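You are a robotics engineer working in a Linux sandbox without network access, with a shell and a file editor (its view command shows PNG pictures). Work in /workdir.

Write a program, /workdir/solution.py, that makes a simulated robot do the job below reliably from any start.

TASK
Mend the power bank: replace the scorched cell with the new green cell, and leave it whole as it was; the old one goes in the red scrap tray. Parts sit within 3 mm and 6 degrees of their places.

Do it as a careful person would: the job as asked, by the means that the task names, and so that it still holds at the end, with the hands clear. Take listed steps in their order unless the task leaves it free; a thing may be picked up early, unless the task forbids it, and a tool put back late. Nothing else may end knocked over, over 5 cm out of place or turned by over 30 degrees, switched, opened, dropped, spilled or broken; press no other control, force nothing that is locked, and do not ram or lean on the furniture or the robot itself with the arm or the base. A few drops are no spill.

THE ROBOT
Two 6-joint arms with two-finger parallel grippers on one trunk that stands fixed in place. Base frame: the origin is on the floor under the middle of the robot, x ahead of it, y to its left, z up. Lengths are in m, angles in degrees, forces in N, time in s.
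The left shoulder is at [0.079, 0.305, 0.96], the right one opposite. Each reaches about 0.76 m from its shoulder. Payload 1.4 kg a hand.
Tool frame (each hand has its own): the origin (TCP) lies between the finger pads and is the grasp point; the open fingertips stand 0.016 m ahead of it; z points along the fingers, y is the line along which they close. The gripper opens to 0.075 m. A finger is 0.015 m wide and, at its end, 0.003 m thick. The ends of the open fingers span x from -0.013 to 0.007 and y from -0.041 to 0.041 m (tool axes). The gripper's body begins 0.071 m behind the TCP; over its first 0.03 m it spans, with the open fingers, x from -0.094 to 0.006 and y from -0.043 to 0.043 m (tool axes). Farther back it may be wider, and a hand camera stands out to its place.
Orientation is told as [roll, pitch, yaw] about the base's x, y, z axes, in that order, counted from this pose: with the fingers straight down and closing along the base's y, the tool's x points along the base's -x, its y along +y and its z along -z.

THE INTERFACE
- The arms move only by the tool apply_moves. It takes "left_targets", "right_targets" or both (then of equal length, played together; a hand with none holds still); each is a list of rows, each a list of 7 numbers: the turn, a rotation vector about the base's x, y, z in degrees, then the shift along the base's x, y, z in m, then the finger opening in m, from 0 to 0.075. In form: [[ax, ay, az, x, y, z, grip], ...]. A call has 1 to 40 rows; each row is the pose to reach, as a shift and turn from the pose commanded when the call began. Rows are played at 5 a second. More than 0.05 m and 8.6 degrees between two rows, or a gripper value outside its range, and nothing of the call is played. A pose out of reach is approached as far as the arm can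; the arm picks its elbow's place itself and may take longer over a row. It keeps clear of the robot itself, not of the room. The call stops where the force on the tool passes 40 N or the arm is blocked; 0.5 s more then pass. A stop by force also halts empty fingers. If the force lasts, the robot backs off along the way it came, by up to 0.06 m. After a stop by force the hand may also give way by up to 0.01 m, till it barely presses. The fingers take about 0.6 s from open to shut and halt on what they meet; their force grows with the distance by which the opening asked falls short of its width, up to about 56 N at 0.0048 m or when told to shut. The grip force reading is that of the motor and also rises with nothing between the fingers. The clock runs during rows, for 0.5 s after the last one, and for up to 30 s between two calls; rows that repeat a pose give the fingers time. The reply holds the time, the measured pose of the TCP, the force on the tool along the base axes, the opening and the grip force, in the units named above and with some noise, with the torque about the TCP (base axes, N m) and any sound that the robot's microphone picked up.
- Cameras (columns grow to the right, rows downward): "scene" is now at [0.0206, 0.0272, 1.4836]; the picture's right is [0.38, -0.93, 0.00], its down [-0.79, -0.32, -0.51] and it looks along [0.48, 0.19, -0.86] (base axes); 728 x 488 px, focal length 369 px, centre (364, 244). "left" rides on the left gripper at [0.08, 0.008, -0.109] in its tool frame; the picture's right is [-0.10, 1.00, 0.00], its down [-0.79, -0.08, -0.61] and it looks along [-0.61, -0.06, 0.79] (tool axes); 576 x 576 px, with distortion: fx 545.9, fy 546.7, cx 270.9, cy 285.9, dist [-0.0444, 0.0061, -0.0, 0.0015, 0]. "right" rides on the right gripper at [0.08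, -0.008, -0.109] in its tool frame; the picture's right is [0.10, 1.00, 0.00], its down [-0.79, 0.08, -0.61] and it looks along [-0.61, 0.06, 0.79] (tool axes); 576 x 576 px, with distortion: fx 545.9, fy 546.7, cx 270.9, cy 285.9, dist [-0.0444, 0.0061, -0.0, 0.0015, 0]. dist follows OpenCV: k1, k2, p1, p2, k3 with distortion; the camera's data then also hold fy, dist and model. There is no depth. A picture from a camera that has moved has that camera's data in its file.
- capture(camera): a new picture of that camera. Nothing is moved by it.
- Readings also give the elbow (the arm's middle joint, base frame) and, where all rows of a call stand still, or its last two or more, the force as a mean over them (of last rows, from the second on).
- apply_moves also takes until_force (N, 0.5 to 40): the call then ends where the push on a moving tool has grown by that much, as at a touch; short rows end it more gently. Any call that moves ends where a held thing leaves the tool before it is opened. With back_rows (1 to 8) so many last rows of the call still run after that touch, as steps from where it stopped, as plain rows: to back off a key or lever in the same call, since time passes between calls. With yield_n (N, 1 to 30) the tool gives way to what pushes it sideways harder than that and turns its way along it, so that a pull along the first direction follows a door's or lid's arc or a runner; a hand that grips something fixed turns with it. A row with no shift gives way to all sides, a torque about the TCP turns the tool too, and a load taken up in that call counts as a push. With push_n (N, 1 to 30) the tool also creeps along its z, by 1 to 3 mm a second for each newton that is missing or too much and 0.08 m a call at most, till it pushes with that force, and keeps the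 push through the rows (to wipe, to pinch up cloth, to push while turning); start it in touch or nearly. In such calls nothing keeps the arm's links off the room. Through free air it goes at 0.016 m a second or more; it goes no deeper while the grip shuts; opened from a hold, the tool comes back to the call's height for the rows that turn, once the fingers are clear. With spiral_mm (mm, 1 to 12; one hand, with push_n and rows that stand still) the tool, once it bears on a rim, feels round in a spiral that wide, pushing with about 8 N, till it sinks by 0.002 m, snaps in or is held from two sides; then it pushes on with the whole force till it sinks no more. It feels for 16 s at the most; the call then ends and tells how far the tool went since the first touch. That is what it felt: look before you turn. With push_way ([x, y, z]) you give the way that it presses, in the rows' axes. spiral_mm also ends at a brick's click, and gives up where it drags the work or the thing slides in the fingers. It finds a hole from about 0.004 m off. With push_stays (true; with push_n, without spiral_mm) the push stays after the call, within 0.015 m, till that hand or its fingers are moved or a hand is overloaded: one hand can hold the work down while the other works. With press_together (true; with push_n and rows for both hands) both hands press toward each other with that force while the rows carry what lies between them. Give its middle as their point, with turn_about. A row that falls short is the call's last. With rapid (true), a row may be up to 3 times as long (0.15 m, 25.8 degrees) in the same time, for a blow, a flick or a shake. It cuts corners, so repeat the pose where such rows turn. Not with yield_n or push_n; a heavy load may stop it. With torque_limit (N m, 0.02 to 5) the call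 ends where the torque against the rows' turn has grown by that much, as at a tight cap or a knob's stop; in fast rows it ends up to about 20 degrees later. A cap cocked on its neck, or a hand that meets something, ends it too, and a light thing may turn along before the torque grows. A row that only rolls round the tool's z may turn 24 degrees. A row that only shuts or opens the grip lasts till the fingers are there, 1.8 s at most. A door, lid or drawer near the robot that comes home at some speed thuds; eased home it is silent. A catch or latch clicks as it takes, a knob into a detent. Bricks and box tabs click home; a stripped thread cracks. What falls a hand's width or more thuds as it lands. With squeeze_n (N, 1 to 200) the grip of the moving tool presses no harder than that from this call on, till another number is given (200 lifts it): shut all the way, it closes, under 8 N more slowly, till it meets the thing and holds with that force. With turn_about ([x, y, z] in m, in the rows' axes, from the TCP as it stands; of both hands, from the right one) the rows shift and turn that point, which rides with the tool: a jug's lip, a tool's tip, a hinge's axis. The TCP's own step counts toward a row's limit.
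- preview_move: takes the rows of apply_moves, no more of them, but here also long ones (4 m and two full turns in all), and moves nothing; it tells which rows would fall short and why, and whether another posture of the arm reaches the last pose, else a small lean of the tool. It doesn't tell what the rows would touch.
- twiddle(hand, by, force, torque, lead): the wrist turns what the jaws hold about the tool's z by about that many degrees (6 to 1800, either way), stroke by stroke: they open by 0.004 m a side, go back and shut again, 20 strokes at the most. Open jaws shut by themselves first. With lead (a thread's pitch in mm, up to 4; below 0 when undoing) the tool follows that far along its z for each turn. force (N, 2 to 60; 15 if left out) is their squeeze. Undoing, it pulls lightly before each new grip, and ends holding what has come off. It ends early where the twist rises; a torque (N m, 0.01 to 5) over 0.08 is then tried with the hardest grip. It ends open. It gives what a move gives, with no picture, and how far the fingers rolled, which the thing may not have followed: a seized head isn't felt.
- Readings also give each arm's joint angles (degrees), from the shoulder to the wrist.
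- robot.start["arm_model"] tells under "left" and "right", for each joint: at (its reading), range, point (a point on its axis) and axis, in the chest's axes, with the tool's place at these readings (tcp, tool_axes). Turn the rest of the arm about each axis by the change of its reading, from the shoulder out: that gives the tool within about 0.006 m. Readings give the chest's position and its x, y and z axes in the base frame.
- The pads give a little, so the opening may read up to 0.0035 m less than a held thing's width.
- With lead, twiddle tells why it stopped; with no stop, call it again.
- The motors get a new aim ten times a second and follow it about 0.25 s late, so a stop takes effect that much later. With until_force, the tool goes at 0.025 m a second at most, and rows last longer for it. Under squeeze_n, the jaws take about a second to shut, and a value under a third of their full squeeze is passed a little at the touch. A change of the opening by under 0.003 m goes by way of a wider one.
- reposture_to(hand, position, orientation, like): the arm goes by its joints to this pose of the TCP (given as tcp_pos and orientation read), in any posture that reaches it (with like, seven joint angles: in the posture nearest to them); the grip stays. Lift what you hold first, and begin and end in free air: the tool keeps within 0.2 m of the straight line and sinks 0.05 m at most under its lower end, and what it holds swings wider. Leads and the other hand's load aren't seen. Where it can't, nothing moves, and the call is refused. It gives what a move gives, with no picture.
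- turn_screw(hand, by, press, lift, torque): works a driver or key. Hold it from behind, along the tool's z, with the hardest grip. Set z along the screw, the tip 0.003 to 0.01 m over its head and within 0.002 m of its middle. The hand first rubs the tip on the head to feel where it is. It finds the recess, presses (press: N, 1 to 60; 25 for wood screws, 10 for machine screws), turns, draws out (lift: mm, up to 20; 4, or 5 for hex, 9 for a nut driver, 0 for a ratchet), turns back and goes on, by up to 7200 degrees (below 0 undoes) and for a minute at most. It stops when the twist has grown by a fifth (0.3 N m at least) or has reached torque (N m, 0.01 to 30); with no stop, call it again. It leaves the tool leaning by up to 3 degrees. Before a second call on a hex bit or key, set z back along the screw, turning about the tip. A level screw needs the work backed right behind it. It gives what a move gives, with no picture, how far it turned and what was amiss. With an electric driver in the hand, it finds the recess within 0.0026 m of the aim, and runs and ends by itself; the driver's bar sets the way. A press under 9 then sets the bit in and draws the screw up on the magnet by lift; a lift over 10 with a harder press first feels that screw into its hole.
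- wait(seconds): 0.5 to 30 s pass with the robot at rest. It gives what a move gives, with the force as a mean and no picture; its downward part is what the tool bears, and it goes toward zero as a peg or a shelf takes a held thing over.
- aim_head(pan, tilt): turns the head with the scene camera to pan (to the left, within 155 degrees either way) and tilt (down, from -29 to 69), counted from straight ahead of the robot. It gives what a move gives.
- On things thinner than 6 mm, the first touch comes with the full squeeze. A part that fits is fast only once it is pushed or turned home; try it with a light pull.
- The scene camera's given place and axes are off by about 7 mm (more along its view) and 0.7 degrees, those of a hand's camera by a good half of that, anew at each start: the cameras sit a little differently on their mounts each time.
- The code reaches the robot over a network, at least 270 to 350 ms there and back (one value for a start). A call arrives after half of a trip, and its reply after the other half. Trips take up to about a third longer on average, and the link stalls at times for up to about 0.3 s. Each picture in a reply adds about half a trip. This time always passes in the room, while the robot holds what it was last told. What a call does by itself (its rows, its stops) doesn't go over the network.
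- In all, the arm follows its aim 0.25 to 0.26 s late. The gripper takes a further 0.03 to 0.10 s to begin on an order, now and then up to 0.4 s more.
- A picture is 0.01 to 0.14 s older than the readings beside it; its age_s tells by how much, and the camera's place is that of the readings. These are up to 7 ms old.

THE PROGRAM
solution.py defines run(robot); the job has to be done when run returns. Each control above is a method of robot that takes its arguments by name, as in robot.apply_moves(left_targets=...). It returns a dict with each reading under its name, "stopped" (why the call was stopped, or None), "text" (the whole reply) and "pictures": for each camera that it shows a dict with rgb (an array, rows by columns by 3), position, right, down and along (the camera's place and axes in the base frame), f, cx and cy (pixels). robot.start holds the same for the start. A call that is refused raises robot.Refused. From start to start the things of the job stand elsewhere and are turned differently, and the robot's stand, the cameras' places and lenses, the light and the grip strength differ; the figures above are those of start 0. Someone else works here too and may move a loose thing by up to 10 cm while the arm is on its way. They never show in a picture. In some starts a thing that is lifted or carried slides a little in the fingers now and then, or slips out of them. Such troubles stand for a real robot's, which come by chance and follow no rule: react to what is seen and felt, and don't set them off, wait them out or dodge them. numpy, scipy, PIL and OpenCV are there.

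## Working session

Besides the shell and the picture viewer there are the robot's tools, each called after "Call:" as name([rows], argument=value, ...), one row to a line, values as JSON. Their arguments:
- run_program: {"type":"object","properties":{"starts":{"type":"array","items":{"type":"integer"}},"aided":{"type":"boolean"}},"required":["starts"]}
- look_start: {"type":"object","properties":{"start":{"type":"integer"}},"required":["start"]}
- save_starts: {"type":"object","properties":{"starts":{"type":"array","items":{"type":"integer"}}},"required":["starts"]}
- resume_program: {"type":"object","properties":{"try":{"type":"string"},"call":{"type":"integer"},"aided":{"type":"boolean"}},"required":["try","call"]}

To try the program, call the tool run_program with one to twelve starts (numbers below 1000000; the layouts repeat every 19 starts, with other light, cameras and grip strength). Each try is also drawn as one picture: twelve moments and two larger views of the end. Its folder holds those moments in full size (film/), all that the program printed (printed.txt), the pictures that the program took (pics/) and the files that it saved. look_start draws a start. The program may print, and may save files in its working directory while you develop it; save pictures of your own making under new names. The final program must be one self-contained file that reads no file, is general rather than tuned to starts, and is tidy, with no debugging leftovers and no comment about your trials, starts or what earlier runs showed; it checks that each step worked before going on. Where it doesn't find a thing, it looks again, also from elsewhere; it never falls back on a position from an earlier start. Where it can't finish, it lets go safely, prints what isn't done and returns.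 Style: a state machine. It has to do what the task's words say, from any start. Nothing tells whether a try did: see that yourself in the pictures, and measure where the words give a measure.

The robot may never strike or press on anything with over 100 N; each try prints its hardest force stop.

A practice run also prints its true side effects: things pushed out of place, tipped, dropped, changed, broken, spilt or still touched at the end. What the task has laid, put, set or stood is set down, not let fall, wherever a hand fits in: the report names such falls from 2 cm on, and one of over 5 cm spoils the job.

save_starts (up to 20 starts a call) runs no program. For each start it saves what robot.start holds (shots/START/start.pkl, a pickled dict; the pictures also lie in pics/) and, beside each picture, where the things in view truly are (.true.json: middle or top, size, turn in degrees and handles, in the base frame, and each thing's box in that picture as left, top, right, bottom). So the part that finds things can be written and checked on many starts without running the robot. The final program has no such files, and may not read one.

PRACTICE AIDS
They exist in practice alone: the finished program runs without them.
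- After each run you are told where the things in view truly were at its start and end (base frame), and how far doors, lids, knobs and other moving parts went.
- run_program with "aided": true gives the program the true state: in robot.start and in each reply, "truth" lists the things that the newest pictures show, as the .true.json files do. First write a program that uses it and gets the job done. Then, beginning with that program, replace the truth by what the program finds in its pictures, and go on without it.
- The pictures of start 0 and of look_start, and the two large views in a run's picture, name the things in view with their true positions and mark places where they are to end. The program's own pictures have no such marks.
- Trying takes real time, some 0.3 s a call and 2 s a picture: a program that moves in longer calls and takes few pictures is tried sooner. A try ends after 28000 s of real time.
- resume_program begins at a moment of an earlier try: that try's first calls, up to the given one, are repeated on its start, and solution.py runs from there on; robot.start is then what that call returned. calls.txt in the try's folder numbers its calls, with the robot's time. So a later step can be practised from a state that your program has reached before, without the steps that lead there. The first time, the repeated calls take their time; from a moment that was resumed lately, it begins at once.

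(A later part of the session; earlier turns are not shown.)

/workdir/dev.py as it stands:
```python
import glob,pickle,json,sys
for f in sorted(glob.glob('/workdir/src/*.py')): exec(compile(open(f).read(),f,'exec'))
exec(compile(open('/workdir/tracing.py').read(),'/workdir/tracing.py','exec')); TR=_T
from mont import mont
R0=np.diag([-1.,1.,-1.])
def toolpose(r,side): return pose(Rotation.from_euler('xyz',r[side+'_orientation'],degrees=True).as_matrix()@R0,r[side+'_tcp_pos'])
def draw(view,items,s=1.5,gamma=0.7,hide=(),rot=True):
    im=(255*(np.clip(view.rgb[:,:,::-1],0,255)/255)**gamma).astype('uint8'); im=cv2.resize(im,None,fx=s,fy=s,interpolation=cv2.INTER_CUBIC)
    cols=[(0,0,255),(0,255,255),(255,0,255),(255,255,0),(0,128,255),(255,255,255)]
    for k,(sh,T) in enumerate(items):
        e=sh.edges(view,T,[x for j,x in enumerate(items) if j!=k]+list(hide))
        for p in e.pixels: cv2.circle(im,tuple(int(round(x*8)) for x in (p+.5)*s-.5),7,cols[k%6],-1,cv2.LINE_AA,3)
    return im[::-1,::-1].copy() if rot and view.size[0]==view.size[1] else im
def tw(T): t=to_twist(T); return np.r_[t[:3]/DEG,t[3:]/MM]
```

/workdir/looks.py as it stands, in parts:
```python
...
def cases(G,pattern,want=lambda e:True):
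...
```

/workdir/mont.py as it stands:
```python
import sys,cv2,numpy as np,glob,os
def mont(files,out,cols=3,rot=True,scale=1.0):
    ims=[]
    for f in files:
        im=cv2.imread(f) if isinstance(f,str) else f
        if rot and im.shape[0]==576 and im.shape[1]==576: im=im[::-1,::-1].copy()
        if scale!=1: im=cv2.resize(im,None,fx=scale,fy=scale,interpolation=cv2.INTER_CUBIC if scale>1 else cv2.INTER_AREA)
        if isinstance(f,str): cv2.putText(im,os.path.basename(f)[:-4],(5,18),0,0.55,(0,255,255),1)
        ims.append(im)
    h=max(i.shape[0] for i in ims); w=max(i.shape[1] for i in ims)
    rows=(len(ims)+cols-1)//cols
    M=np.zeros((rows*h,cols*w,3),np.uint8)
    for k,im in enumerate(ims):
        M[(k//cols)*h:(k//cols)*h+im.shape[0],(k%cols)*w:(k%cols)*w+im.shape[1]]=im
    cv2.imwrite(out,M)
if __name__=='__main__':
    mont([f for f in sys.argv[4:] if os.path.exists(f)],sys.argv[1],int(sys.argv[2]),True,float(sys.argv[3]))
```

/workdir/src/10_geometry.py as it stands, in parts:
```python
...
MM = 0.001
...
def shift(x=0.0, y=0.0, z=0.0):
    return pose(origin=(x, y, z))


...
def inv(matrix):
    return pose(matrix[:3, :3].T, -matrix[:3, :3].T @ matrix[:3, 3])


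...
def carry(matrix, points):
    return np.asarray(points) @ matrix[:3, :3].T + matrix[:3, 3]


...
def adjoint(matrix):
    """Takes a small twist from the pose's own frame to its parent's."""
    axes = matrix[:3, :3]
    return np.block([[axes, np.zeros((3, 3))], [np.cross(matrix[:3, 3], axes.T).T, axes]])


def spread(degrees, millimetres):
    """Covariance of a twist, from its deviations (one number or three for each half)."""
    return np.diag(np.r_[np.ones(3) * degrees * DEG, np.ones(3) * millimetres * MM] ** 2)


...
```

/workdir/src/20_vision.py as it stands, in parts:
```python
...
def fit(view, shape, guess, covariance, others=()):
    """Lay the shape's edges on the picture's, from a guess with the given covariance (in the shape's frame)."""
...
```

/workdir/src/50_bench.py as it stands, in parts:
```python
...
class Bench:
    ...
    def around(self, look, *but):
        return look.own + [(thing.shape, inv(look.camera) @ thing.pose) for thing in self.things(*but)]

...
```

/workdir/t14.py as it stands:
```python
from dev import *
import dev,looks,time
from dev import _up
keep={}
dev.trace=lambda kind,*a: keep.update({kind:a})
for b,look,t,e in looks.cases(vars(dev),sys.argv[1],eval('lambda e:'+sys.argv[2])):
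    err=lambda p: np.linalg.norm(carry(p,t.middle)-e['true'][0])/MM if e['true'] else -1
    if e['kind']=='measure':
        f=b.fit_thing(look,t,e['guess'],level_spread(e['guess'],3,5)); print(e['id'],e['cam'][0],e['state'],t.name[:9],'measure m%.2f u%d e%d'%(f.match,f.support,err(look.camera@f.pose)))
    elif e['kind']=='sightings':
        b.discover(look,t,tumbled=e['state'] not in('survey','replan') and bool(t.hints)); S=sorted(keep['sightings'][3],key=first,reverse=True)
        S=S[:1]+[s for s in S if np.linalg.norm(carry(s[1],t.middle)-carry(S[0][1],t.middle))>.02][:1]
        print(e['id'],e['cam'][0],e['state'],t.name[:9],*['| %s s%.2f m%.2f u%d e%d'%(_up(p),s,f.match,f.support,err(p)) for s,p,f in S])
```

```bash
cd /workdir; export OMP_NUM_THREADS=1 OPENBLAS_NUM_THREADS=1; cat > t27.py <<'E'
from dev import *
import dev,looks
dev.trace=lambda *a:None
for b,look,t,e in looks.cases(vars(dev),sys.argv[1],eval('lambda e:e["kind"]=="hold" and '+sys.argv[2])):
    arm=[a for a in b.arms if a.load][0]; change=adjoint(inv(arm.first_hold)@shift(z=10*MM)); o=[]
    for play in (spread(.8,.7),spread((1.5,8,1.5),(4,.7,4)),spread((1,8,1),(4,.5,8)),spread((1,12,1),(6,.5,10))):
        f=fit(look.view,t.shape,inv(arm.mount)@arm.first_hold,change@play@change.T,b.around(look,t))
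        o.append('m%.2f u%3d e%2d'%(f.match,f.support,np.linalg.norm(carry(look.camera@f.pose,t.middle)-e['true'][0])/MM))
    print(e['id'],t.name[:8],*o,sep=' | ')
E
python t27.py 020_start60 "e['n']<35"; python t27.py 023_start6 "'scor' in e['name'] and e['state']=='carry_over'"; (python t14.py 023_start87 "e['kind']=='sightings' and 99<e['n']<135 and e['state']!='replan'"; python t14.py 023_start69 "e['kind']=='sightings' and 208<e['n']<228 and e['state']!='replan'";) > v/o1.txt & python t14.py "020_start[56][79]" "e['kind']=='sightings' and 50<e['n']<85 and 'board' in e['name']"; wait; cat v/o1.txt
```

```text
020/60/19 | cover | m0.72 u129 e 0 | m0.72 u129 e 0 | m0.72 u129 e 0 | m0.72 u129 e 0
020/60/23 | cover | m0.35 u 64 e15 | m0.41 u 71 e10 | m0.39 u 68 e 9 | m0.41 u 74 e15
020/60/30 | cover | m0.34 u 60 e14 | m0.46 u 82 e 6 | m0.81 u131 e 1 | m0.81 u131 e 1
023/60/161 | scorched | m0.63 u 59 e 2 | m0.53 u 43 e14 | m0.52 u 43 e19 | m0.55 u 47 e21
023/62/102 | scorched | m0.62 u 60 e 1 | m0.64 u 62 e 2 | m0.62 u 60 e 2 | m0.62 u 60 e 2
023/65/118 | scorched | m0.45 u 26 e 5 | m0.61 u 35 e 2 | m0.61 u 35 e 3 | m0.61 u 39 e 4
023/69/148 | scorched | m0.44 u 36 e 1 | m0.46 u 36 e 2 | m0.45 u 36 e 2 | m0.45 u 36 e 2
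020/57/58 s search charging  | +y41 s1.03 m0.86 u13 e2
020/57/60 l search charging  | +y40 s0.95 m0.68 u100 e1
020/57/62 l approach charging  | +y40 s1.55 m0.90 u160 e1
020/57/66 s search charging  | +y41 s1.23 m0.86 u13 e2
020/57/68 l search charging  | +y40 s1.17 m0.72 u88 e0
020/57/70 l approach charging  | -z0 s0.64 m0.61 u18 e4
020/57/72 l approach charging  | -z5 s0.62 m0.80 u19 e20
020/57/76 s search charging  | +y40 s1.27 m0.87 u14 e2
020/57/78 l search charging  | +y40 s1.16 m0.70 u104 e0
020/57/80 l approach charging  | -z0 s0.66 m0.61 u19 e5
020/57/82 l approach charging 
020/59/57 s search charging  | +z0 s1.29 m0.76 u24 e4
020/59/59 l search charging  | +z0 s1.51 m0.88 u273 e0
020/69/57 s search charging  | -y41 s1.02 m0.94 u18 e0
020/69/59 l search charging  | -y41 s1.09 m0.94 u98 e0
020/69/61 l approach charging  | -z0 s0.93 m0.64 u74 e6 | -y40 s0.76 m0.57 u47 e18
020/69/63 l approach charging  | -z0 s0.88 m0.61 u61 e7
020/69/72 s search charging  | -y41 s1.18 m0.94 u19 e0
020/69/74 l search charging  | -y40 s1.26 m0.93 u97 e1
020/69/76 l approach charging  | -z12 s0.73 m0.66 u28 e4
020/69/79 l approach charging 
020/69/83 s search charging  | -y41 s1.20 m0.95 u19 e0
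023/87/107 s search scorched 
023/87/109 l search scorched 
023/87/111 l approach scorched 
023/87/115 s search scorched 
023/87/117 l search scorched 
023/87/119 l approach scorched  | +z0 s0.59 m0.67 u34 e142
023/87/123 s search scorched 
023/87/125 l search scorched 
023/87/127 l search scorched 
023/87/129 l search scorched 
023/87/133 l approach scorched  | -x32 s0.80 m0.51 u13 e152 | +z0 s0.63 m0.67 u54 e142
023/69/210 l search new cell
023/69/212 l search new cell
023/69/214 l search new cell
023/69/216 l search new cell
023/69/218 l search new cell | +y35 s0.89 m0.93 u28 e-1
023/69/220 l approach new cell | +x7 s1.04 m0.92 u49 e-1 | +x0 s0.85 m0.59 u32 e-1
023/69/224 s search new cell | +x0 s1.05 m0.85 u7 e-1 | +x0 s0.82 m0.84 u7 e-1
023/69/226 l search new cell | +x0 s0.89 m0.76 u54 e-1 | +x0 s0.76 m0.46 u33 e-1
```

```bash
cd /workdir && ls && wc -l src/*.py && cat build.py && cat st.sh lg.sh exp.sh
```

```text
__pycache__
ba.py
build.py
dev.py
drops.py
e1.py
e2.py
e3.py
e4.py
ed.py
exp.sh
explib.py
explib2.py
fitsets.py
harvest.py
kin.py
kin_obs.pkl
lg.sh
looks.py
mont.py
old
p.py
pics
pm.py
rec.py
runs
servo.pkl
servo.py
shots
sm.sh
snap.py
solution.py
src
st.sh
start0
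story.py
t.py
t10.py
t11.py
t12.py
t13.py
t14.py
t15.py
t16.py
t17.py
t18.py
t19.py
t2.py
t20.py
t21.py
t22.py
t23.py
t24.py
t25.py
t26.py
t27.py
t3.py
t7.py
t8.py
t9.py
tcases.py
tplan.py
tr.py
tr2.py
tracing.py
v
   78 src/10_geometry.py
  255 src/20_vision.py
  341 src/30_things.py
  232 src/40_arm.py
  345 src/50_bench.py
  229 src/55_planner.py
  418 src/60_job.py
 1898 total
import glob,sys,re
s='\n\n'.join(open(f).read() for f in sorted(glob.glob('/workdir/src/*.py')))
if 'final' in sys.argv: s=''.join(l for l in s.splitlines(True) if not l.lstrip().startswith('trace('))
else: s+='\n\n'+open('/workdir/tracing.py').read()
open('/workdir/solution.py','w').write(s); compile(s,'solution.py','exec'); print(len(s.splitlines()),'lines')
#!/bin/bash
python story.py "$@" | sed -E 's/the fingers did not close well on the [a-z ]*/badclose /g; s/the (cover|charging board|contact bridge|new cell|scorched cell) //g; s/neither hand can put[a-z ]*/noplan /g; s/was stopped in row//g; s/slipped out of the[a-z ]*/slip /g; s/is not where it was/gone/g; s/did not stay where[a-z ]*/nostay /g'
#!/bin/bash
# lg.sh run from to [exclude-regex]
awk -v a=$2 -v b=$3 '$1>=a && $1<=b' runs/$1/log.txt | grep -Ev "${4:-travel|mount}" | sed 's/creep.*//; s/  */ /g; s/\[ /[/g' | cut -c1-210
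#!/bin/bash
# exp.sh FILE: build the dev solution with an experiment's run() appended
cd /workdir && python build.py && cat $1 >> solution.py
```

```bash
cd /workdir && cat src/*job*.py
```

```text
# ---------------------------------------------------------------------------
# The job as a state machine: each state is a method that returns the next
# ---------------------------------------------------------------------------

ON_TABLE, IN_TRAY, IN_BANK = "on the table", "in the scrap tray", "in the power bank"
TRIES_PER_STEP = 12
PROBES = np.array([(0, 0), (0, 0), (1.2, 0), (-1.2, 0), (0, 1.2), (0, -1.2), (2.4, 0), (-2.4, 0)]) * MM


class Job:
    def __init__(self, robot):
        self.robot = robot
        self.bench = bench = Bench(robot)
        self.planner = Planner(bench)
        self.steps = [(bench.cover, ON_TABLE), (bench.board, ON_TABLE), (bench.bridge, ON_TABLE), (bench.old, IN_TRAY),
                      (bench.new, IN_BANK), (bench.bridge, IN_BANK), (bench.board, IN_BANK), (bench.cover, IN_BANK)]
        self.part = self.place = self.plan = self.arm = self.stopovers = None
        self.tries = self.probes = self.cleared = 0
        self.given_up = False

    def run(self):
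        state = self.find_bank
        while state:
            trace("state", self, state)
            try:
                state = state()
            except (Trouble, self.robot.Refused) as trouble:
                print(f"{state.__name__}: {trouble}")
                trace("note", "TROUBLE", trouble)
                if self.plan:
                    self.planner.mishaps.append((self.plan.goal if self.holding() else self.plan.source)
                                                @ inv(self.plan.grasp.hold))
                state = self.report if state == self.leave else self.recover

    # Finding things

    def find_bank(self):
        if self.bench.find_bank(View(self.robot.start["pictures"]["scene"])):
            return self.survey
        for pan in (0, 35, -35, 70, -70):
            self.robot.aim_head(pan=pan, tilt=55)
            if self.bench.find_bank(self.bench.picture("scene")):
                return self.survey
        print("The power bank is nowhere to be seen.")
        return self.report

    def overview(self):
        for arm in self.bench.arms:
            self.planner.withdraw(arm)
        return self.bench.look_from_head()

    def survey(self):
        bench = self.bench
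        self.arm = min(bench.arms, key=lambda arm: np.linalg.norm(arm.shoulder))
        look = self.overview()
        bench.map_table(look)
        for thing in (bench.tray, bench.new):
            bench.discover(look, thing, tumbled=False)
        bench.map_heights(look)
        return self.next_step

    def missing(self):
        bench = self.bench
        return [thing for thing in (bench.tray, *map(first, self.steps)) if thing.pose is None and not thing.seated]

    def next_step(self):
        if not self.steps or self.given_up:
            return self.leave
        self.part, self.place = self.steps[0]
        if not self.arm.sights:
            return self.calibrate
        if self.part.seated and self.part.pose is None:
            return self.find_scorched
        return self.search if self.missing() else self.choose

    def peer(self, point, distance, headings):
        """Look at a point with the open hand's camera; None if the arm can't get there."""
        _, tool = min((self.planner.vantage(self.arm, point, distance, heading) for heading in headings),
                      key=first)
        if tool is None:
            return None
        self.arm.grip = OPEN
        self.planner.go(self.arm, tool)
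        return self.bench.look_from_hand(self.arm)

    def along_bank(self, swing):
        """The heading along the bank away from the arm's shoulder, turned that far toward the back."""
        return [swing if self.arm.shoulder[0] < 0 else 180 - swing]

    def calibrate(self):
        for swing, distance in ((0, 0.11), (30, 0.08), (-30, 0.08)):
            self.peer((0, 0, 0.1), distance, self.along_bank(swing))
        if not self.arm.sights:
            raise Trouble(f"the {self.arm.side} hand's camera does not see the vise")
        return self.next_step

    def find_scorched(self):
        for swing in (35, 0, 60, -30):
            look = self.peer((0, 0, 0.085), 0.075, self.along_bank(swing))
            if look and self.bench.find_scorched(look):
                return self.next_step
        raise Trouble("no one cell looks scorched")

    def search(self):
        """Look for a lost thing with the head, then from place to place with the hand's camera."""
        bench, thing, overview = self.bench, self.missing()[0], self.overview()
        views = [(point, self.along_bank(swing)) for swing in (30, -40) for point in bench.lookouts(thing)]
        if bench.discover(overview, thing, tumbled=bool(thing.hints)):
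            point, heading = carry(thing.pose, thing.middle), thing.heading(thing.pose) / DEG
            views[:0] = [(point, [heading + swing, heading + swing + 180]) for swing in (20, 90)]
            if self.planner.vantage(self.arm, point, 0.1, heading)[1] is None:
                return self.next_step
            thing.pose, thing.hints = None, [*thing.hints, thing.pose]
        for point, headings in views:
            look = self.peer(point, 0.1, headings)
            if look and bench.discover(look, thing, tumbled=bool(thing.hints)):
                if bench.cover.seated:
                    bench.map_heights(overview)
                return self.next_step
        print(f"The {thing.name} is nowhere to be seen.")
        return self.leave

    # Taking a part

    def places(self):
        part = self.part
        if self.place == IN_BANK:
            return [(0, part.seat @ turn(Z * spin)) for spin in ((0, np.pi) if part.round else (0,))]
        if self.place == IN_TRAY:
            return self.planner.tray_places(part)
        return self.planner.parking_places(part, [turn(Z * heading * DEG) for heading in range(-90, 91, 30)], 30)

    def route(self, picks):
        """The plan that takes the part to its place or, if one grasp can't do that, to a stopover on the table."""
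        planner, places = self.planner, self.places()
        plan = planner.plan(self.part, picks, places)
        if plan or not picks:
            return plan
        self.stopovers = self.stopovers or planner.stopovers(self.part, places)
        plan = planner.plan(self.part, picks, self.stopovers)
        return plan and plan._replace(stopover=True)

    def choose(self):
        planner, part = self.planner, self.part
        scrapped = self.place == IN_TRAY and self.bench.in_tray(part, part.pose)
        neighbour = not part.seated and self.cleared < 4 and planner.in_the_way(part)
        if neighbour:
            self.steps.insert(0, (neighbour, ON_TABLE))
            self.cleared, self.stopovers = self.cleared + 1, None
            return self.next_step
        plan = (min(planner.turnovers(part, part.pose), key=first, default=None)
                or self.route(planner.picks(part, part.pose)) or not scrapped and planner.push(part))
        trace("plan", part, plan)
        if scrapped and (not plan or plan.stopover or self.tries > 2):
            return self.step_done
        if not plan:
            self.tries += 3
            if not part.seated:
                part.lose()
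            raise Trouble(f"neither hand can put the {part.name} {self.place}")
        if plan.arm is not self.arm:
            planner.withdraw(self.arm)
        self.plan, self.arm, part.pose = plan, plan.arm, plan.source
        return self.approach if self.arm.sights else self.calibrate

    def grasp_pose(self):
        return self.part.pose @ inv(self.plan.grasp.hold)

    def approach(self):
        """Come down to the part in stages, making sure at each that it is still where it was."""
        arm, part, bench = self.arm, self.part, self.bench
        arm.grip = self.plan.grasp.opening
        self.planner.go(arm, backed(self.grasp_pose(), 0.06))
        for distance in (0.015, 0):
            look = bench.look_from_hand(arm)
            if part.seated:
                if part is bench.bridge:
                    bench.measure(look, part, spread(0.5, 0.5))
            elif not bench.track(look, part):
                arm.glide(backed(arm.pose, 0.05))
                raise Trouble(f"the {part.name} is not where it was")
            arm.settle(backed(self.grasp_pose(), distance), 0.8 * MM + distance / 10, step=0.008)
        return self.shove if isinstance(self.plan.grasp, Shove) else self.grasp

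    def shove(self):
        part, shove = self.part, self.plan.grasp
        if shove.pinching:
            self.arm.set_grip(0)
        self.arm.follow(part.pose @ shove.way, touching=True)
        part.pose = part.pose @ shove.outcome
        if shove.wall:
            self.plan = self.plan._replace(grasp=Grasp(inv(shove.way[-1]) @ shove.outcome, shove.wall, 0, False, 1))
            return self.grasp
        self.let_go()
        return self.look_again

    def look_again(self):
        """After a move that only prepares the step, find the part afresh."""
        self.planner.withdraw(self.arm)
        self.part.lose()
        return self.recover

    def grasp(self):
        arm, part, grasp = self.arm, self.part, self.plan.grasp
        arm.set_grip(0)
        off_level = abs(arm.pose - self.grasp_pose())[2, 3]
        trace("note", "too high", (arm.pose - self.grasp_pose())[2, 3] / MM)
        if abs(arm.gap - grasp.width) > 3.5 * MM or off_level > grasp.leeway:
            raise Trouble(f"the fingers did not close well on the {part.name}")
        arm.load, arm.hold = part, inv(arm.pose) @ part.pose
        arm.hold[1, 3] = grasp.hold[1, 3]
        arm.first_hold = arm.hold
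        return self.lift

    def holding(self):
        return self.arm.load and self.arm.gap > 0.6 * self.plan.grasp.width

    def check_load(self):
        if not self.holding():
            raise Trouble(f"the {self.part.name} slipped out of the fingers")

    def lift(self):
        arm, part = self.arm, self.part
        part.seated = False
        arm.glide(shift(z=part.rise(part.pose) + 0.018) @ arm.pose, step=3 * MM, touching=True)
        self.check_load()
        self.bench.look_from_hand(arm)
        return self.replan

    def replan(self):
        """Choose the goal anew, by how the part really sits in the hand and where things are now."""
        self.bench.notice_moves(self.bench.look_from_head())
        pick = Plan(0, self.arm, self.plan.grasp._replace(hold=self.arm.hold), self.part.pose)
        self.plan = self.route([pick]) or self.plan
        trace("plan", self.part, self.plan)
        return self.line_up if self.part.rise(self.plan.goal) else self.carry_over

    # Putting it down

    def over(self, height, aside=(0, 0)):
        """The tool's pose that holds the part that high over its goal."""
        return shift(*aside, height) @ self.plan.goal @ inv(self.arm.hold)

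    def height(self):
        return (self.part.pose - self.plan.goal)[2, 3]

    def carry_over(self):
        arm, bench = self.arm, self.bench
        tray, before = bench.tray, bench.tray.pose
        into_tray = bench.in_tray(self.part, self.plan.goal)
        self.planner.go(arm, self.over(0.04 if into_tray else 0.02))
        self.check_load()
        look = bench.look_from_hand(arm)
        if into_tray:
            if not bench.track(look, tray):
                tray.pose = tray.hints[-1]
                self.planner.withdraw(arm)
                raise Trouble("the scrap tray is not where it was")
            self.plan = self.plan._replace(goal=shift(*(tray.pose - before)[:3, 3]) @ self.plan.goal)
        return self.set_down

    def set_down(self):
        """Lower the part until it stays behind the command."""
        self.arm.settle(self.over(6 * MM), 1.5 * MM, step=6 * MM)
        for height in np.arange(0, -15, -2.5) * MM:
            self.arm.glide(self.over(height), step=2 * MM, touching=True)
            self.check_load()
            trace("note", "down", height / MM, self.height() / MM)
            if self.height() > height + 2.5 * MM:
                return self.release
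        raise Trouble(f"the {self.part.name} met nothing to rest on")

    def line_up(self):
        """See the part and the bank together from beside the bank, then bring the part above its seat."""
        arm, part = self.arm, self.part
        self.planner.go(arm, self.over(part.free + 0.012, (0, -0.03)))
        self.check_load()
        self.bench.look_from_hand(arm)
        arm.settle(self.over(part.free + 6 * MM), 1.2 * MM, step=8 * MM)
        self.bench.look_from_hand(arm)
        self.probes, arm.heard = 0, ""
        return self.aim

    def aim(self):
        """Bring the part just above its guides."""
        arm, part = self.arm, self.part
        if self.probes == len(PROBES):
            raise Trouble(f"the {part.name} does not go in")
        arm.settle(self.over(part.guided + 4 * MM, PROBES[self.probes]), 1.2 * MM, step=4 * MM)
        self.check_load()
        self.bench.look_from_hand(arm, load_shows=not part.round)
        arm.settle(self.over(part.guided + 2.5 * MM, PROBES[self.probes]), 0.7 * MM)
        trace("note", "lined", tw(inv(self.plan.goal) @ part.pose))
        return self.insert

    def insert(self):
        """Lower the part down its guides; if it stands on them instead, aim a little differently."""
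        arm, part, aside = self.arm, self.part, PROBES[self.probes]
        for height in np.linspace(part.guided - 4 * MM, 0, int(part.guided / 0.007) + 2):
            arm.glide(self.over(height, aside), step=1.5 * MM, touching=True)
            self.check_load()
            trace("note", "insert", height / MM, tw(inv(self.plan.goal) @ part.pose))
            if self.height() > max(height + 4 * MM, part.guided - 4.5 * MM) and "snap" not in arm.heard:
                self.probes += 1
                if part.round:
                    arm.correct_depth(part.guided - 0.5 * MM - self.height())
                return self.aim
            if self.height() > height + 4 * MM:
                self.rock(height)
        return self.press

    def rock(self, height):
        """Free a part that binds on its guides, by circling ever wider."""
        for radius in np.array([1.5, 3, 4.5]) * MM:
            circle = [radius * np.array([np.cos(a), np.sin(a)]) for a in np.arange(13) * 30 * DEG]
            self.arm.follow([self.over(height - 1 * MM, aside) for aside in circle + [(0, 0)]], touching=True)
            trace("note", "rock", radius / MM, tw(inv(self.plan.goal) @ self.part.pose))
            if self.height() < height + 4 * MM:
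                return
        raise Trouble(f"the {self.part.name} is stuck on its guides")

    def press(self):
        """Push the part home: until it snaps if it has a catch, else until it rests."""
        arm, part = self.arm, self.part
        for depth in np.arange(3, 25 if part.snaps else 4, 3) * MM:
            if "snap" in arm.heard:
                break
            arm.glide(self.over(-depth), step=3 * MM, touching=True)
            trace("note", "press", depth / MM, tw(inv(self.plan.goal) @ part.pose))
        return self.release

    def let_go(self):
        arm = self.arm
        arm.glide(arm.pose, touching=True)
        arm.load = None
        arm.set_grip(self.plan.grasp.opening)
        arm.glide(backed(arm.pose, 0.05), step=8 * MM)

    def release(self):
        self.let_go()
        return self.look_again if self.plan.stopover or self.given_up else self.verify

    def verify(self):
        """See that the part is where it should be, now that it is free of the fingers."""
        part, bench = self.part, self.bench
        look = bench.look_from_hand(self.arm)
        if self.place == IN_BANK:
            bench.measure(look, part, spread(2, 2))
            trace("note", "verify", tw(inv(self.plan.goal) @ part.pose))
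            if "snap" not in self.arm.heard if part.snaps else abs(self.height()) > 4 * MM:
                raise Trouble(f"the {part.name} is not seated")
            part.pose, part.seated = part.seat, True
        elif not bench.track(look, part):
            raise Trouble(f"the {part.name} did not stay where it was put")
        return self.step_done

    def step_done(self):
        self.steps.pop(0)
        self.tries, self.plan, self.stopovers, self.planner.mishaps = 0, None, None, []
        return self.count_cells if self.part.round and self.place == IN_BANK else self.next_step

    def count_cells(self):
        """A sound cell that has left its socket has to go back before the bank is closed."""
        bench = self.bench
        greens = bench.greens(self.overview(), [*bench.cells, bench.new])
        for one, green in zip([*bench.cells, bench.new], greens):
            if one.seated and green < 0.55 * np.nan_to_num(greens).max():
                one.seated = False
                one.lose()
                self.steps.insert(0, (one, IN_BANK))
        return self.next_step

    # When a step isn't done yet, and ending

    def recover(self):
        """Go on from how things stand; after too many tries, only to put down what is in the hand."""
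        arm, part = self.arm, self.part
        self.tries += 1
        if self.tries > TRIES_PER_STEP + 3:
            return self.leave
        if self.tries > TRIES_PER_STEP:
            self.given_up, self.place = True, ON_TABLE
        if self.holding():
            return self.lift if part.rise(part.pose) or carry(part.pose, part.skin)[:, 2].min() < 0.01 else self.replan
        if arm.load:
            arm.load, part.pose = None, self.bench.landing(part)
            part.lose(part.seat)
            return self.take_stock
        if arm.grip == 0:
            self.let_go()
            if part.pose is not None and not part.seated:
                part.lose()
        return self.next_step

    def take_stock(self):
        """After a part has fallen, see what it has knocked aside."""
        self.let_go()
        look = self.overview()
        for thing in self.bench.loose():
            self.bench.track(look, thing)
        return self.next_step

    def leave(self):
        if self.arm.grip == 0:
            self.let_go()
        for arm in self.bench.arms:
            self.planner.withdraw(arm)
        return self.report

    def report(self):
        for part, place in self.steps:
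            print(f"Not done: putting the {part.name} {place}.")
        if not self.steps:
            print("The power bank is mended.")


def run(robot):
    Job(robot).run()
```

```bash
cd /workdir && cat src/50_bench.py
```

```text
# ---------------------------------------------------------------------------
# The bench: where everything is, as the cameras tell it
# ---------------------------------------------------------------------------

TABLE_HEIGHT = 0.73
RIM_HEIGHT = 0.045
GOOD_MATCH, SURE_MATCH = 0.5, 0.7
GRID_STEP, GRID_HALF = 4 * MM, 125
GRID = np.dstack([*np.mgrid[-GRID_HALF:GRID_HALF, -GRID_HALF:GRID_HALF], np.zeros((2 * GRID_HALF,) * 2)]) * GRID_STEP


def grid_index(points):
    index = np.clip(np.round(points[..., :2] / GRID_STEP).astype(int) + GRID_HALF, 0, 2 * GRID_HALF - 1)
    return index[..., 0], index[..., 1]


def depth_within(mask):
    """For each square of the grid, how far it is from the nearest one outside the mask."""
    return cv2.distanceTransform(np.uint8(mask), cv2.DIST_L2, 5) * GRID_STEP


def cheapest(costs, count, apart):
    """(cost, point) of the cheapest squares of the grid that are that far apart."""
    costs, found = costs.copy(), []
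    while len(found) < count and costs.min() < np.inf:
        best = np.unravel_index(costs.argmin(), costs.shape)
        found.append((costs[best], GRID[best]))
        costs[np.linalg.norm(GRID - GRID[best], axis=2) < apart] = np.inf
    return found


def level_spread(placed, degrees, millimetres):
    """Covariance, in its own frame, of a thing that may have turned and shifted that much on the table."""
    change = adjoint(pose(placed[:3, :3].T))
    return change @ spread((0.3, 0.3, degrees), (millimetres, millimetres, 0.5)) @ change.T


class Look(NamedTuple):
    """A picture, its camera's pose, the robot's parts in it, and the doubt about a pose seen in it."""
    view: View
    camera: np.ndarray
    own: list
    doubt: object


class Bench:
    """All poses are in the vise's frame, whose y points away from the robot."""

    def __init__(self, robot):
        self.robot = robot
        self.arms = [Arm(robot, side) for side in ("left", "right")]
        self.vise, self.rack = Thing("vise", VISE, BLUE), Thing("rack", RACK, BLACK)
        self.vise.pose = self.rack.pose = np.eye(4)
        self.plate = Thing("plate of the arms", ARM_PLATE, BLACK)
        self.tray = Thing("scrap tray", TRAY, RED, creases=0)
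        self.cover = cover()
        self.board = strip("charging board", BOARD, GREEN, 94.7, snaps=True, leans=(0, 41))
        self.bridge = strip("contact bridge", BRIDGE, ORANGE, 85.7, snaps=False)
        self.cells = [cell("cell", GREEN, socket) for socket in SOCKETS]
        self.old, self.new = cell("scorched cell", CHARRED, 0), cell("new cell", GREEN, 0)
        self.old.pose, self.new.pose, self.new.seated = None, None, False
        self.bare = np.ones(GRID.shape[:2], bool)
        self.heights = self.inland = np.zeros(GRID.shape[:2])
        self.walls = (-np.inf, np.inf)

    def things(self, *but):
        """The things whose places are known."""
        every = [self.vise, self.rack, self.plate, self.tray, self.cover, self.board, self.bridge,
                 self.old, self.new, *self.cells]
        return [thing for thing in every if thing.pose is not None and thing not in but]

    def around(self, look, *but):
        return look.own + [(thing.shape, inv(look.camera) @ thing.pose) for thing in self.things(*but)]

    def picture(self, camera):
        return View(self.robot.capture(camera=camera)["pictures"][camera])

    def find_bank(self, view):
        """Set up the vise's frame from a picture of the head's that shows the closed bank."""
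        camera = shift(z=-TABLE_HEIGHT) @ view.pose
        whole = Thing("power bank", VISE + moved(COVER, self.cover.seat), BLUE)
        for overlap, placed in spot(view, camera, whole, BLUE)[:3]:
            if placed[:2, 1] @ placed[:2, 3] < 0:
                placed = placed @ turn(Z * np.pi)
            found = fit(view, whole.shape, inv(camera) @ placed, spread((0.1, 0.1, 8), (6, 6, 1)))
            trace("note", "bank", overlap, found.match)
            if overlap > 0.55 and found.match > 0.6:
                self.plate.pose = inv(view.pose @ found.pose)
                for arm in self.arms:
                    arm.base = self.plate.pose
                    arm.update_pose()
                return True
        return False

    def fit_vise(self, look):
        """Fit the vise together with what is snapped fast to it."""
        fast = (self.vise, self.rack, *(part for part in (self.board, self.cover) if part.seated))
        return fit(look.view, joined(fast), inv(look.camera), 2 * look.doubt(np.eye(4)), self.around(look, *fast))

    def look_from_head(self, point=(0, -0.04, 0)):
        way = carry(inv(self.plate.pose), point) - self.robot.start["pictures"]["scene"]["position"] * Z
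        self.robot.aim_head(pan=float(np.arctan2(way[1], way[0]) / DEG),
                            tilt=float(min(np.arcsin(-unit(way)[2]) / DEG + 2, 68)))
        view = self.picture("scene")
        camera = self.plate.pose @ view.pose
        own = [(shape, inv(camera) @ placed) for arm in self.arms for shape, placed in arm.outline()]
        look = Look(view, camera, own, lambda placed: spread((0.4, 0.4, 1), 4))
        found = self.fit_vise(look)
        trace("note", "head vise", found.match, found.support)
        if found.match > GOOD_MATCH:
            look = Look(view, inv(found.pose), own, lambda placed: spread(0.3, 1))
        return look

    def look_from_hand(self, arm, load_shows=True):
        """Take a picture, and learn from it how the camera sits on the hand and where the hand is."""
        view, fingers = self.picture(arm.side), hand_shape(arm.side, round(arm.gap / MM * 2) / 2)
        if not arm.load and len(arm.mount_errors) < 9:
            found = fit(view, fingers, inv(arm.given_mount), spread(0.4, 3))
            trace("note", "mount", found.match, tw(inv(arm.given_mount @ found.pose)))
            if found.match > GOOD_MATCH:
                arm.mount_errors.append(to_twist(inv(arm.given_mount @ found.pose)))
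        look = Look(view, arm.pose @ arm.mount, [(fingers, inv(arm.mount))], arm.doubt)
        if arm.load and load_shows:
            self.measure_hold(look, arm)
        found = self.fit_vise(look)
        trace("vise", self, arm, look, found)
        if found.match > GOOD_MATCH and found.support > 25:
            covariance = np.linalg.inv(found.information + np.linalg.inv(spread(10, 50)))
            change = adjoint(shift(*-arm.pose[:3, 3]))
            arm.learn(inv(found.pose @ from_twist(covariance @ found.gradient)), 3 * change @ covariance @ change.T)
        return look._replace(camera=arm.pose @ arm.mount)

    def measure_hold(self, look, arm):
        """Find how the load sits between the fingers, where it may have slid and turned."""
        part, others = arm.load, self.around(look, arm.load)
        change = adjoint(inv(arm.first_hold) @ shift(z=10 * MM))
        near, wide = (fit(look.view, part.shape, inv(arm.mount) @ arm.first_hold, change @ play @ change.T, others)
                      for play in (spread(0.8, 0.7), spread((1.5, 8, 1.5), (4, 0.7, 4))))
        trace("hold", self, arm, look, near, wide)
        outlines = [look.view.pixels(carry(found.pose, part.shape.corners)) for found in (near, wide)]
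        slid = max(np.ptp(bound(outlines, axis=1), axis=0).max() for bound in (np.min, np.max)) > 5
        if slid and wide.match > max(near.match + 0.08, 0.4):
            arm.hold = arm.first_hold = arm.mount @ wide.pose
        elif near.match > 0.35:
            arm.hold = arm.mount @ near.pose
        arm.update_pose()

    def showing(self, look, thing, placed):
        """Some pixels at which the thing would show at a pose in the camera's frame, and its paint at each."""
        rows, columns = np.nonzero(thing.shape.silhouette(look.view, placed))
        pixels = np.random.default_rng(0).permutation(np.column_stack([columns, rows]))[:4000]
        rays = np.column_stack([(pixels - look.view.centre) / look.view.focal, np.ones(len(pixels))])
        depth, solid = thing.shape.cast(placed, rays)
        shown = depth < 9
        for shape, where in self.around(look, thing):
            shown &= shape.cast(where, rays)[0] > depth
        return (pixels[shown, 1], pixels[shown, 0]), thing.shape.paints[solid[shown]]

    def tinge(self, look, thing, placed):
        """How much more of its hue the thing's coloured body shows than the picture does at large."""
        pixels, paints = self.showing(look, thing, placed)
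        tinge = look.view.tinge[..., thing.hue]
        shown = tinge[pixels][paints == thing.hue] - np.median(tinge)
        return shown.mean() if len(shown) > 0.15 * len(paints) else np.nan

    def markings(self, look, thing, placed):
        """From -1 to 1: how blotchy a charred thing is, or how well another's label and contacts lack its hue."""
        pixels, paints = self.showing(look, thing, placed)
        if not len(paints):
            return 0
        if thing.hue == CHARRED:
            brown = look.view.tinge[..., ORANGE] - look.view.tinge[..., RED]
            return min(brown[pixels].std() / 0.021 - 1, 1)
        tinge, width = look.view.tinge[..., thing.hue], int(0.02 * look.view.focal[0] / max(placed[2, 3], 0.1))
        lack, marked = (cv2.dilate(tinge, np.ones((width, width))) - tinge)[pixels], paints != thing.hue
        return unit(lack - lack.mean()) @ unit(marked - marked.mean())

    def fit_thing(self, look, thing, guess, covariance):
        """Fit the thing near the guess; where its hue is lacking it does not match at all."""
        found = fit(look.view, thing.shape, inv(look.camera) @ guess, covariance + look.doubt(guess),
                    self.around(look, thing))
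        pale = thing.hue != CHARRED and self.tinge(look, thing, found.pose) < 0.04
        return found._replace(match=0) if pale else found

    def measure(self, look, thing, covariance, least=GOOD_MATCH):
        """If the thing is about where it is thought to be, take the pose in which it is seen."""
        found = self.fit_thing(look, thing, thing.pose, covariance)
        trace("measure", self, thing, look, thing.pose, found, found.match > least)
        if found.match > least:
            thing.pose = look.camera @ found.pose
        return found.match > least

    def sighting(self, look, thing, guess, covariance):
        """Fit a lost thing near the guess: (how likely it is to be there, its pose, the fit)."""
        found = self.fit_thing(look, thing, guess, covariance)
        placed, before = look.camera @ found.pose, thing.last_pose
        if thing.hue == CHARRED and placed[:, 2] @ before[:, 2] < 0:
            placed = placed @ turn_about(thing.middle, X * np.pi)
        spin = np.arctan2(*before[:3, 0] @ placed[:3, 1::-1])
        placed = placed @ turn(Z * (spin if thing.round else np.round(spin / np.pi) * np.pi))
        pixels, paints = self.showing(look, thing, found.pose)
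        painted = np.any([look.view.patches[paint][pixels] for paint in thing.painted], axis=0)
        points = carry(placed, [*thing.skin, thing.middle])
        sunk = min(points[:, 2].min(), self.clearance(points, thing).min()) < -5 * MM
        size = np.linalg.norm(thing.high - thing.low) * look.view.focal[0] / max(found.pose[2, 3], 0.1)
        score = (found.match * found.support / (found.support + 1 + size / 50) + 0.5 * self.markings(look, thing, found.pose)
                 + 0.4 * painted.sum() / (len(paints) + 10) - 0.6 * sunk
                 + 0.1 * placed[2, :3] @ before[2, :3] - bool(thing.hints) * np.linalg.norm((placed - before)[:2, 3]))
        return score, placed, found

    def askew_sighting(self, look, thing, placed):
        """The same for a thing that may lean or lie on something, and so be nearer than it seems."""
        change = adjoint(shift(*thing.middle))
        for share in (1, 0.3):
            nearer = np.r_[0, 0, 0, 0.08 * (inv(placed) @ look.camera)[:3, 3]]
            score, placed, found = self.sighting(
                look, thing, placed, share * (change @ spread(7, 2) @ change.T + np.outer(nearer, nearer)))
        return score - 0.15, placed, found

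    def discover(self, look, thing, tumbled=True, least=0.55):
        """Look for the thing anywhere on the table: upright, or any way up if it may have tumbled."""
        def allowed(point):
            return (self.inland[grid_index(point)] < 0.05 + thing.high[0]
                    or tumbled and np.linalg.norm(point - thing.last_pose[:2, 3]) < 0.2)

        paints, rests, guesses = (thing.painted, thing.rests, thing.hints[:]) if tumbled else ([thing.hue], [UPRIGHT], [])
        for paint in paints:
            spots = spot(look.view, look.camera, thing, paint, rests, self.around(look, thing), allowed)
            guesses += [shift(z=TRAY_FLOOR * self.in_tray(thing, placed)) @ placed for _, placed in spots[:2 + len(rests)]]
        sightings = sorted((self.sighting(look, thing, guess, level_spread(guess, 8, 4)) for guess in guesses), key=first)
        if len(rests) > 1:
            sightings += [self.askew_sighting(look, thing, placed) for _, placed, _ in sightings[-3:]]
        sightings = [(score, placed, found) for score, placed, found in sightings if score > least and found.match > 0.43]
        trace("sightings", self, thing, look, sightings)
        if sightings:
            thing.pose = max(sightings, key=first)[1]
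        return bool(sightings)

    def track(self, look, thing):
        """Whether the thing is still about where it was. Its pose becomes the one seen; else it is lost."""
        before, ends = thing.pose, [thing.low, thing.high]
        if self.measure(look, thing, level_spread(before, 3, 5), SURE_MATCH):
            return True
        thing.lose()
        if self.discover(look, thing) and np.abs(carry(thing.pose, ends) - carry(before, ends)).max() > 0.015:
            thing.pose, thing.hints = None, [before, thing.pose]
        return thing.pose is not None

    def loose(self):
        """The things of the job that lie about on the table."""
        return [thing for thing in self.things(self.vise, self.rack, self.plate, self.old, *(arm.load for arm in self.arms))
                if not thing.seated]

    def notice_moves(self, look):
        """Follow loose things that are no longer seen where they were, but somewhere else."""
        for thing in self.loose():
            before = thing.last_pose = thing.pose
            if not self.measure(look, thing, level_spread(before, 2, 3)):
                self.discover(look, thing, tumbled=False, least=0.85)
            if not 0.015 < np.linalg.norm((thing.pose - before)[:3, 3]) < 0.13:
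                thing.pose = before
            trace("note", "MOVED " + thing.name) if thing.pose is not before else None

    def in_tray(self, thing, placed):
        tray = self.tray
        return tray in self.things(thing) and np.all(np.abs(carry(inv(tray.pose) @ placed, thing.middle))[:2] < tray.high[:2])

    def landing(self, part):
        """Where the part would first meet something if it fell straight down."""
        placed, points = part.pose, carry(part.pose, part.skin)
        while min(points[:, 2].min(), self.clearance(points, part).min()) > 1 * MM:
            placed, points = shift(z=-2 * MM) @ placed, points - 2 * MM * Z
        return placed

    def lookouts(self, thing):
        """Points to look at for a lost thing: first those near its last place and hidden from the head."""
        costs = np.linalg.norm((GRID - thing.last_pose[:3, 3])[..., :2], axis=2) + 0.15 * self.bare
        costs[(self.clearance(GRID + 0.02 * Z) < 0.015) | (depth_within(~self.bare) > 0.08)] = np.inf
        return [point + 0.02 * Z for _, point in cheapest(costs, 14, 0.09)]

    def map_table(self, look):
        """Find the bare table top: what is smooth, of one tint and joined to the ground round the vise.

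        `inland` tells how deep each square of the table lies inside something unknown.
        """
        smooth = cv2.GaussianBlur(look.view.rgb, (0, 0), 1.2)
        rough = np.sqrt(np.sum(np.square(np.gradient(np.log(smooth + 15), axis=(0, 1))), axis=(0, 3)))
        pixels = look.view.pixels(carry(inv(look.camera), GRID))
        ring = (np.abs(np.linalg.norm(GRID / (0.12, 0.08, 1), axis=2) - 1) < 0.05) & look.view.shows(pixels)
        columns, rows = pixels[ring].astype(int).T
        tint = chroma(smooth)
        even = (rough < 0.05) & (np.linalg.norm(tint - np.median(tint[rows, columns], axis=0), axis=2) < 0.06)
        _, labels = cv2.connectedComponents(cv2.morphologyEx(np.uint8(even), cv2.MORPH_OPEN, np.ones((5, 5))),
                                            connectivity=4)
        bare = np.isin(labels, labels[rows, columns]) & (labels > 0)
        self.bare = (sample(np.float32(bare), pixels) > 0.5) & look.view.shows(pixels)
        table = cv2.fillConvexPoly(np.zeros(GRID.shape[:2]), cv2.convexHull(cv2.findNonZero(np.uint8(self.bare))), 1)
        on_table = (depth_within(table == 0) < 0.03) & (np.abs(GRID).max(axis=2) < 0.49)
        self.inland = np.where(on_table, depth_within(~self.bare & ~self.covered(look)), np.inf)

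    def covered(self, look):
        """The squares of the grid that known things hide."""
        known = np.max([thing.shape.silhouette(look.view, inv(look.camera) @ thing.pose) for thing in self.things()], axis=0)
        return sample(cv2.dilate(known, np.ones((13, 13))), look.view.pixels(carry(inv(look.camera), GRID))) > 0

    def map_heights(self, look):
        """Take whatever is neither bare nor a known thing to be in the way: low near the robot, tall beyond the vise.

        A wall may stand wherever the table and the room of the shoulders end.
        """
        unknown = cv2.morphologyEx(np.uint8(~self.bare & ~self.covered(look)), cv2.MORPH_CLOSE, np.ones((51, 1)))
        beyond = GRID[..., 1] > 0.045
        depth = depth_within(~self.bare & (~self.covered(look) | (unknown > 0) & beyond))
        self.heights = np.where(beyond, np.interp(depth, (0.01, 0.145), (0, 0.27)), np.interp(depth, (0.006, 0.014), (0, 0.05)))
        free = [*GRID[self.bare, 0], *(arm.shoulder[0] + side for arm in self.arms for side in (-0.18, 0.18))]
        self.walls = min(free), max(free)

    def greens(self, look, cells):
        greens = np.array([self.tinge(look, one, inv(look.camera) @ one.seat) for one in cells])
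        trace("note", "greens", greens)
        return greens

    def find_scorched(self, look):
        """The socket's cell that alone is not green is the scorched one."""
        greens = self.greens(look, self.cells)
        worst, second = np.argsort(greens)[:2]
        if np.isnan(greens).any() or greens[worst] > 0.4 * greens[second] or greens[second] < 0.2:
            return False
        self.old.pose = self.old.seat = self.new.seat = self.cells.pop(worst).seat
        return True

    def clearance(self, points, *but, berth=0.0):
        """How far each point is from everything but the table, less a berth round loose cells.

        The rim of something unknown may be just its shadow, so it counts as very near but not as touched.
        """
        heights = self.heights[grid_index(points)]
        above = np.maximum(points[..., 2] - heights, np.select([heights == 0, heights < RIM_HEIGHT], [1, 2 * MM], -1))
        return np.min([thing.distance(points) - berth * (thing.round and not thing.seated) for thing in self.things(*but)]
                      + [above, points[..., 0] - self.walls[0], self.walls[1] - points[..., 0]], axis=0)


@functools.lru_cache(maxsize=None)
def joined(things):
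    return Shape(*[solid for thing in things for solid in moved(thing.solids, getattr(thing, "seat", thing.pose))])
```

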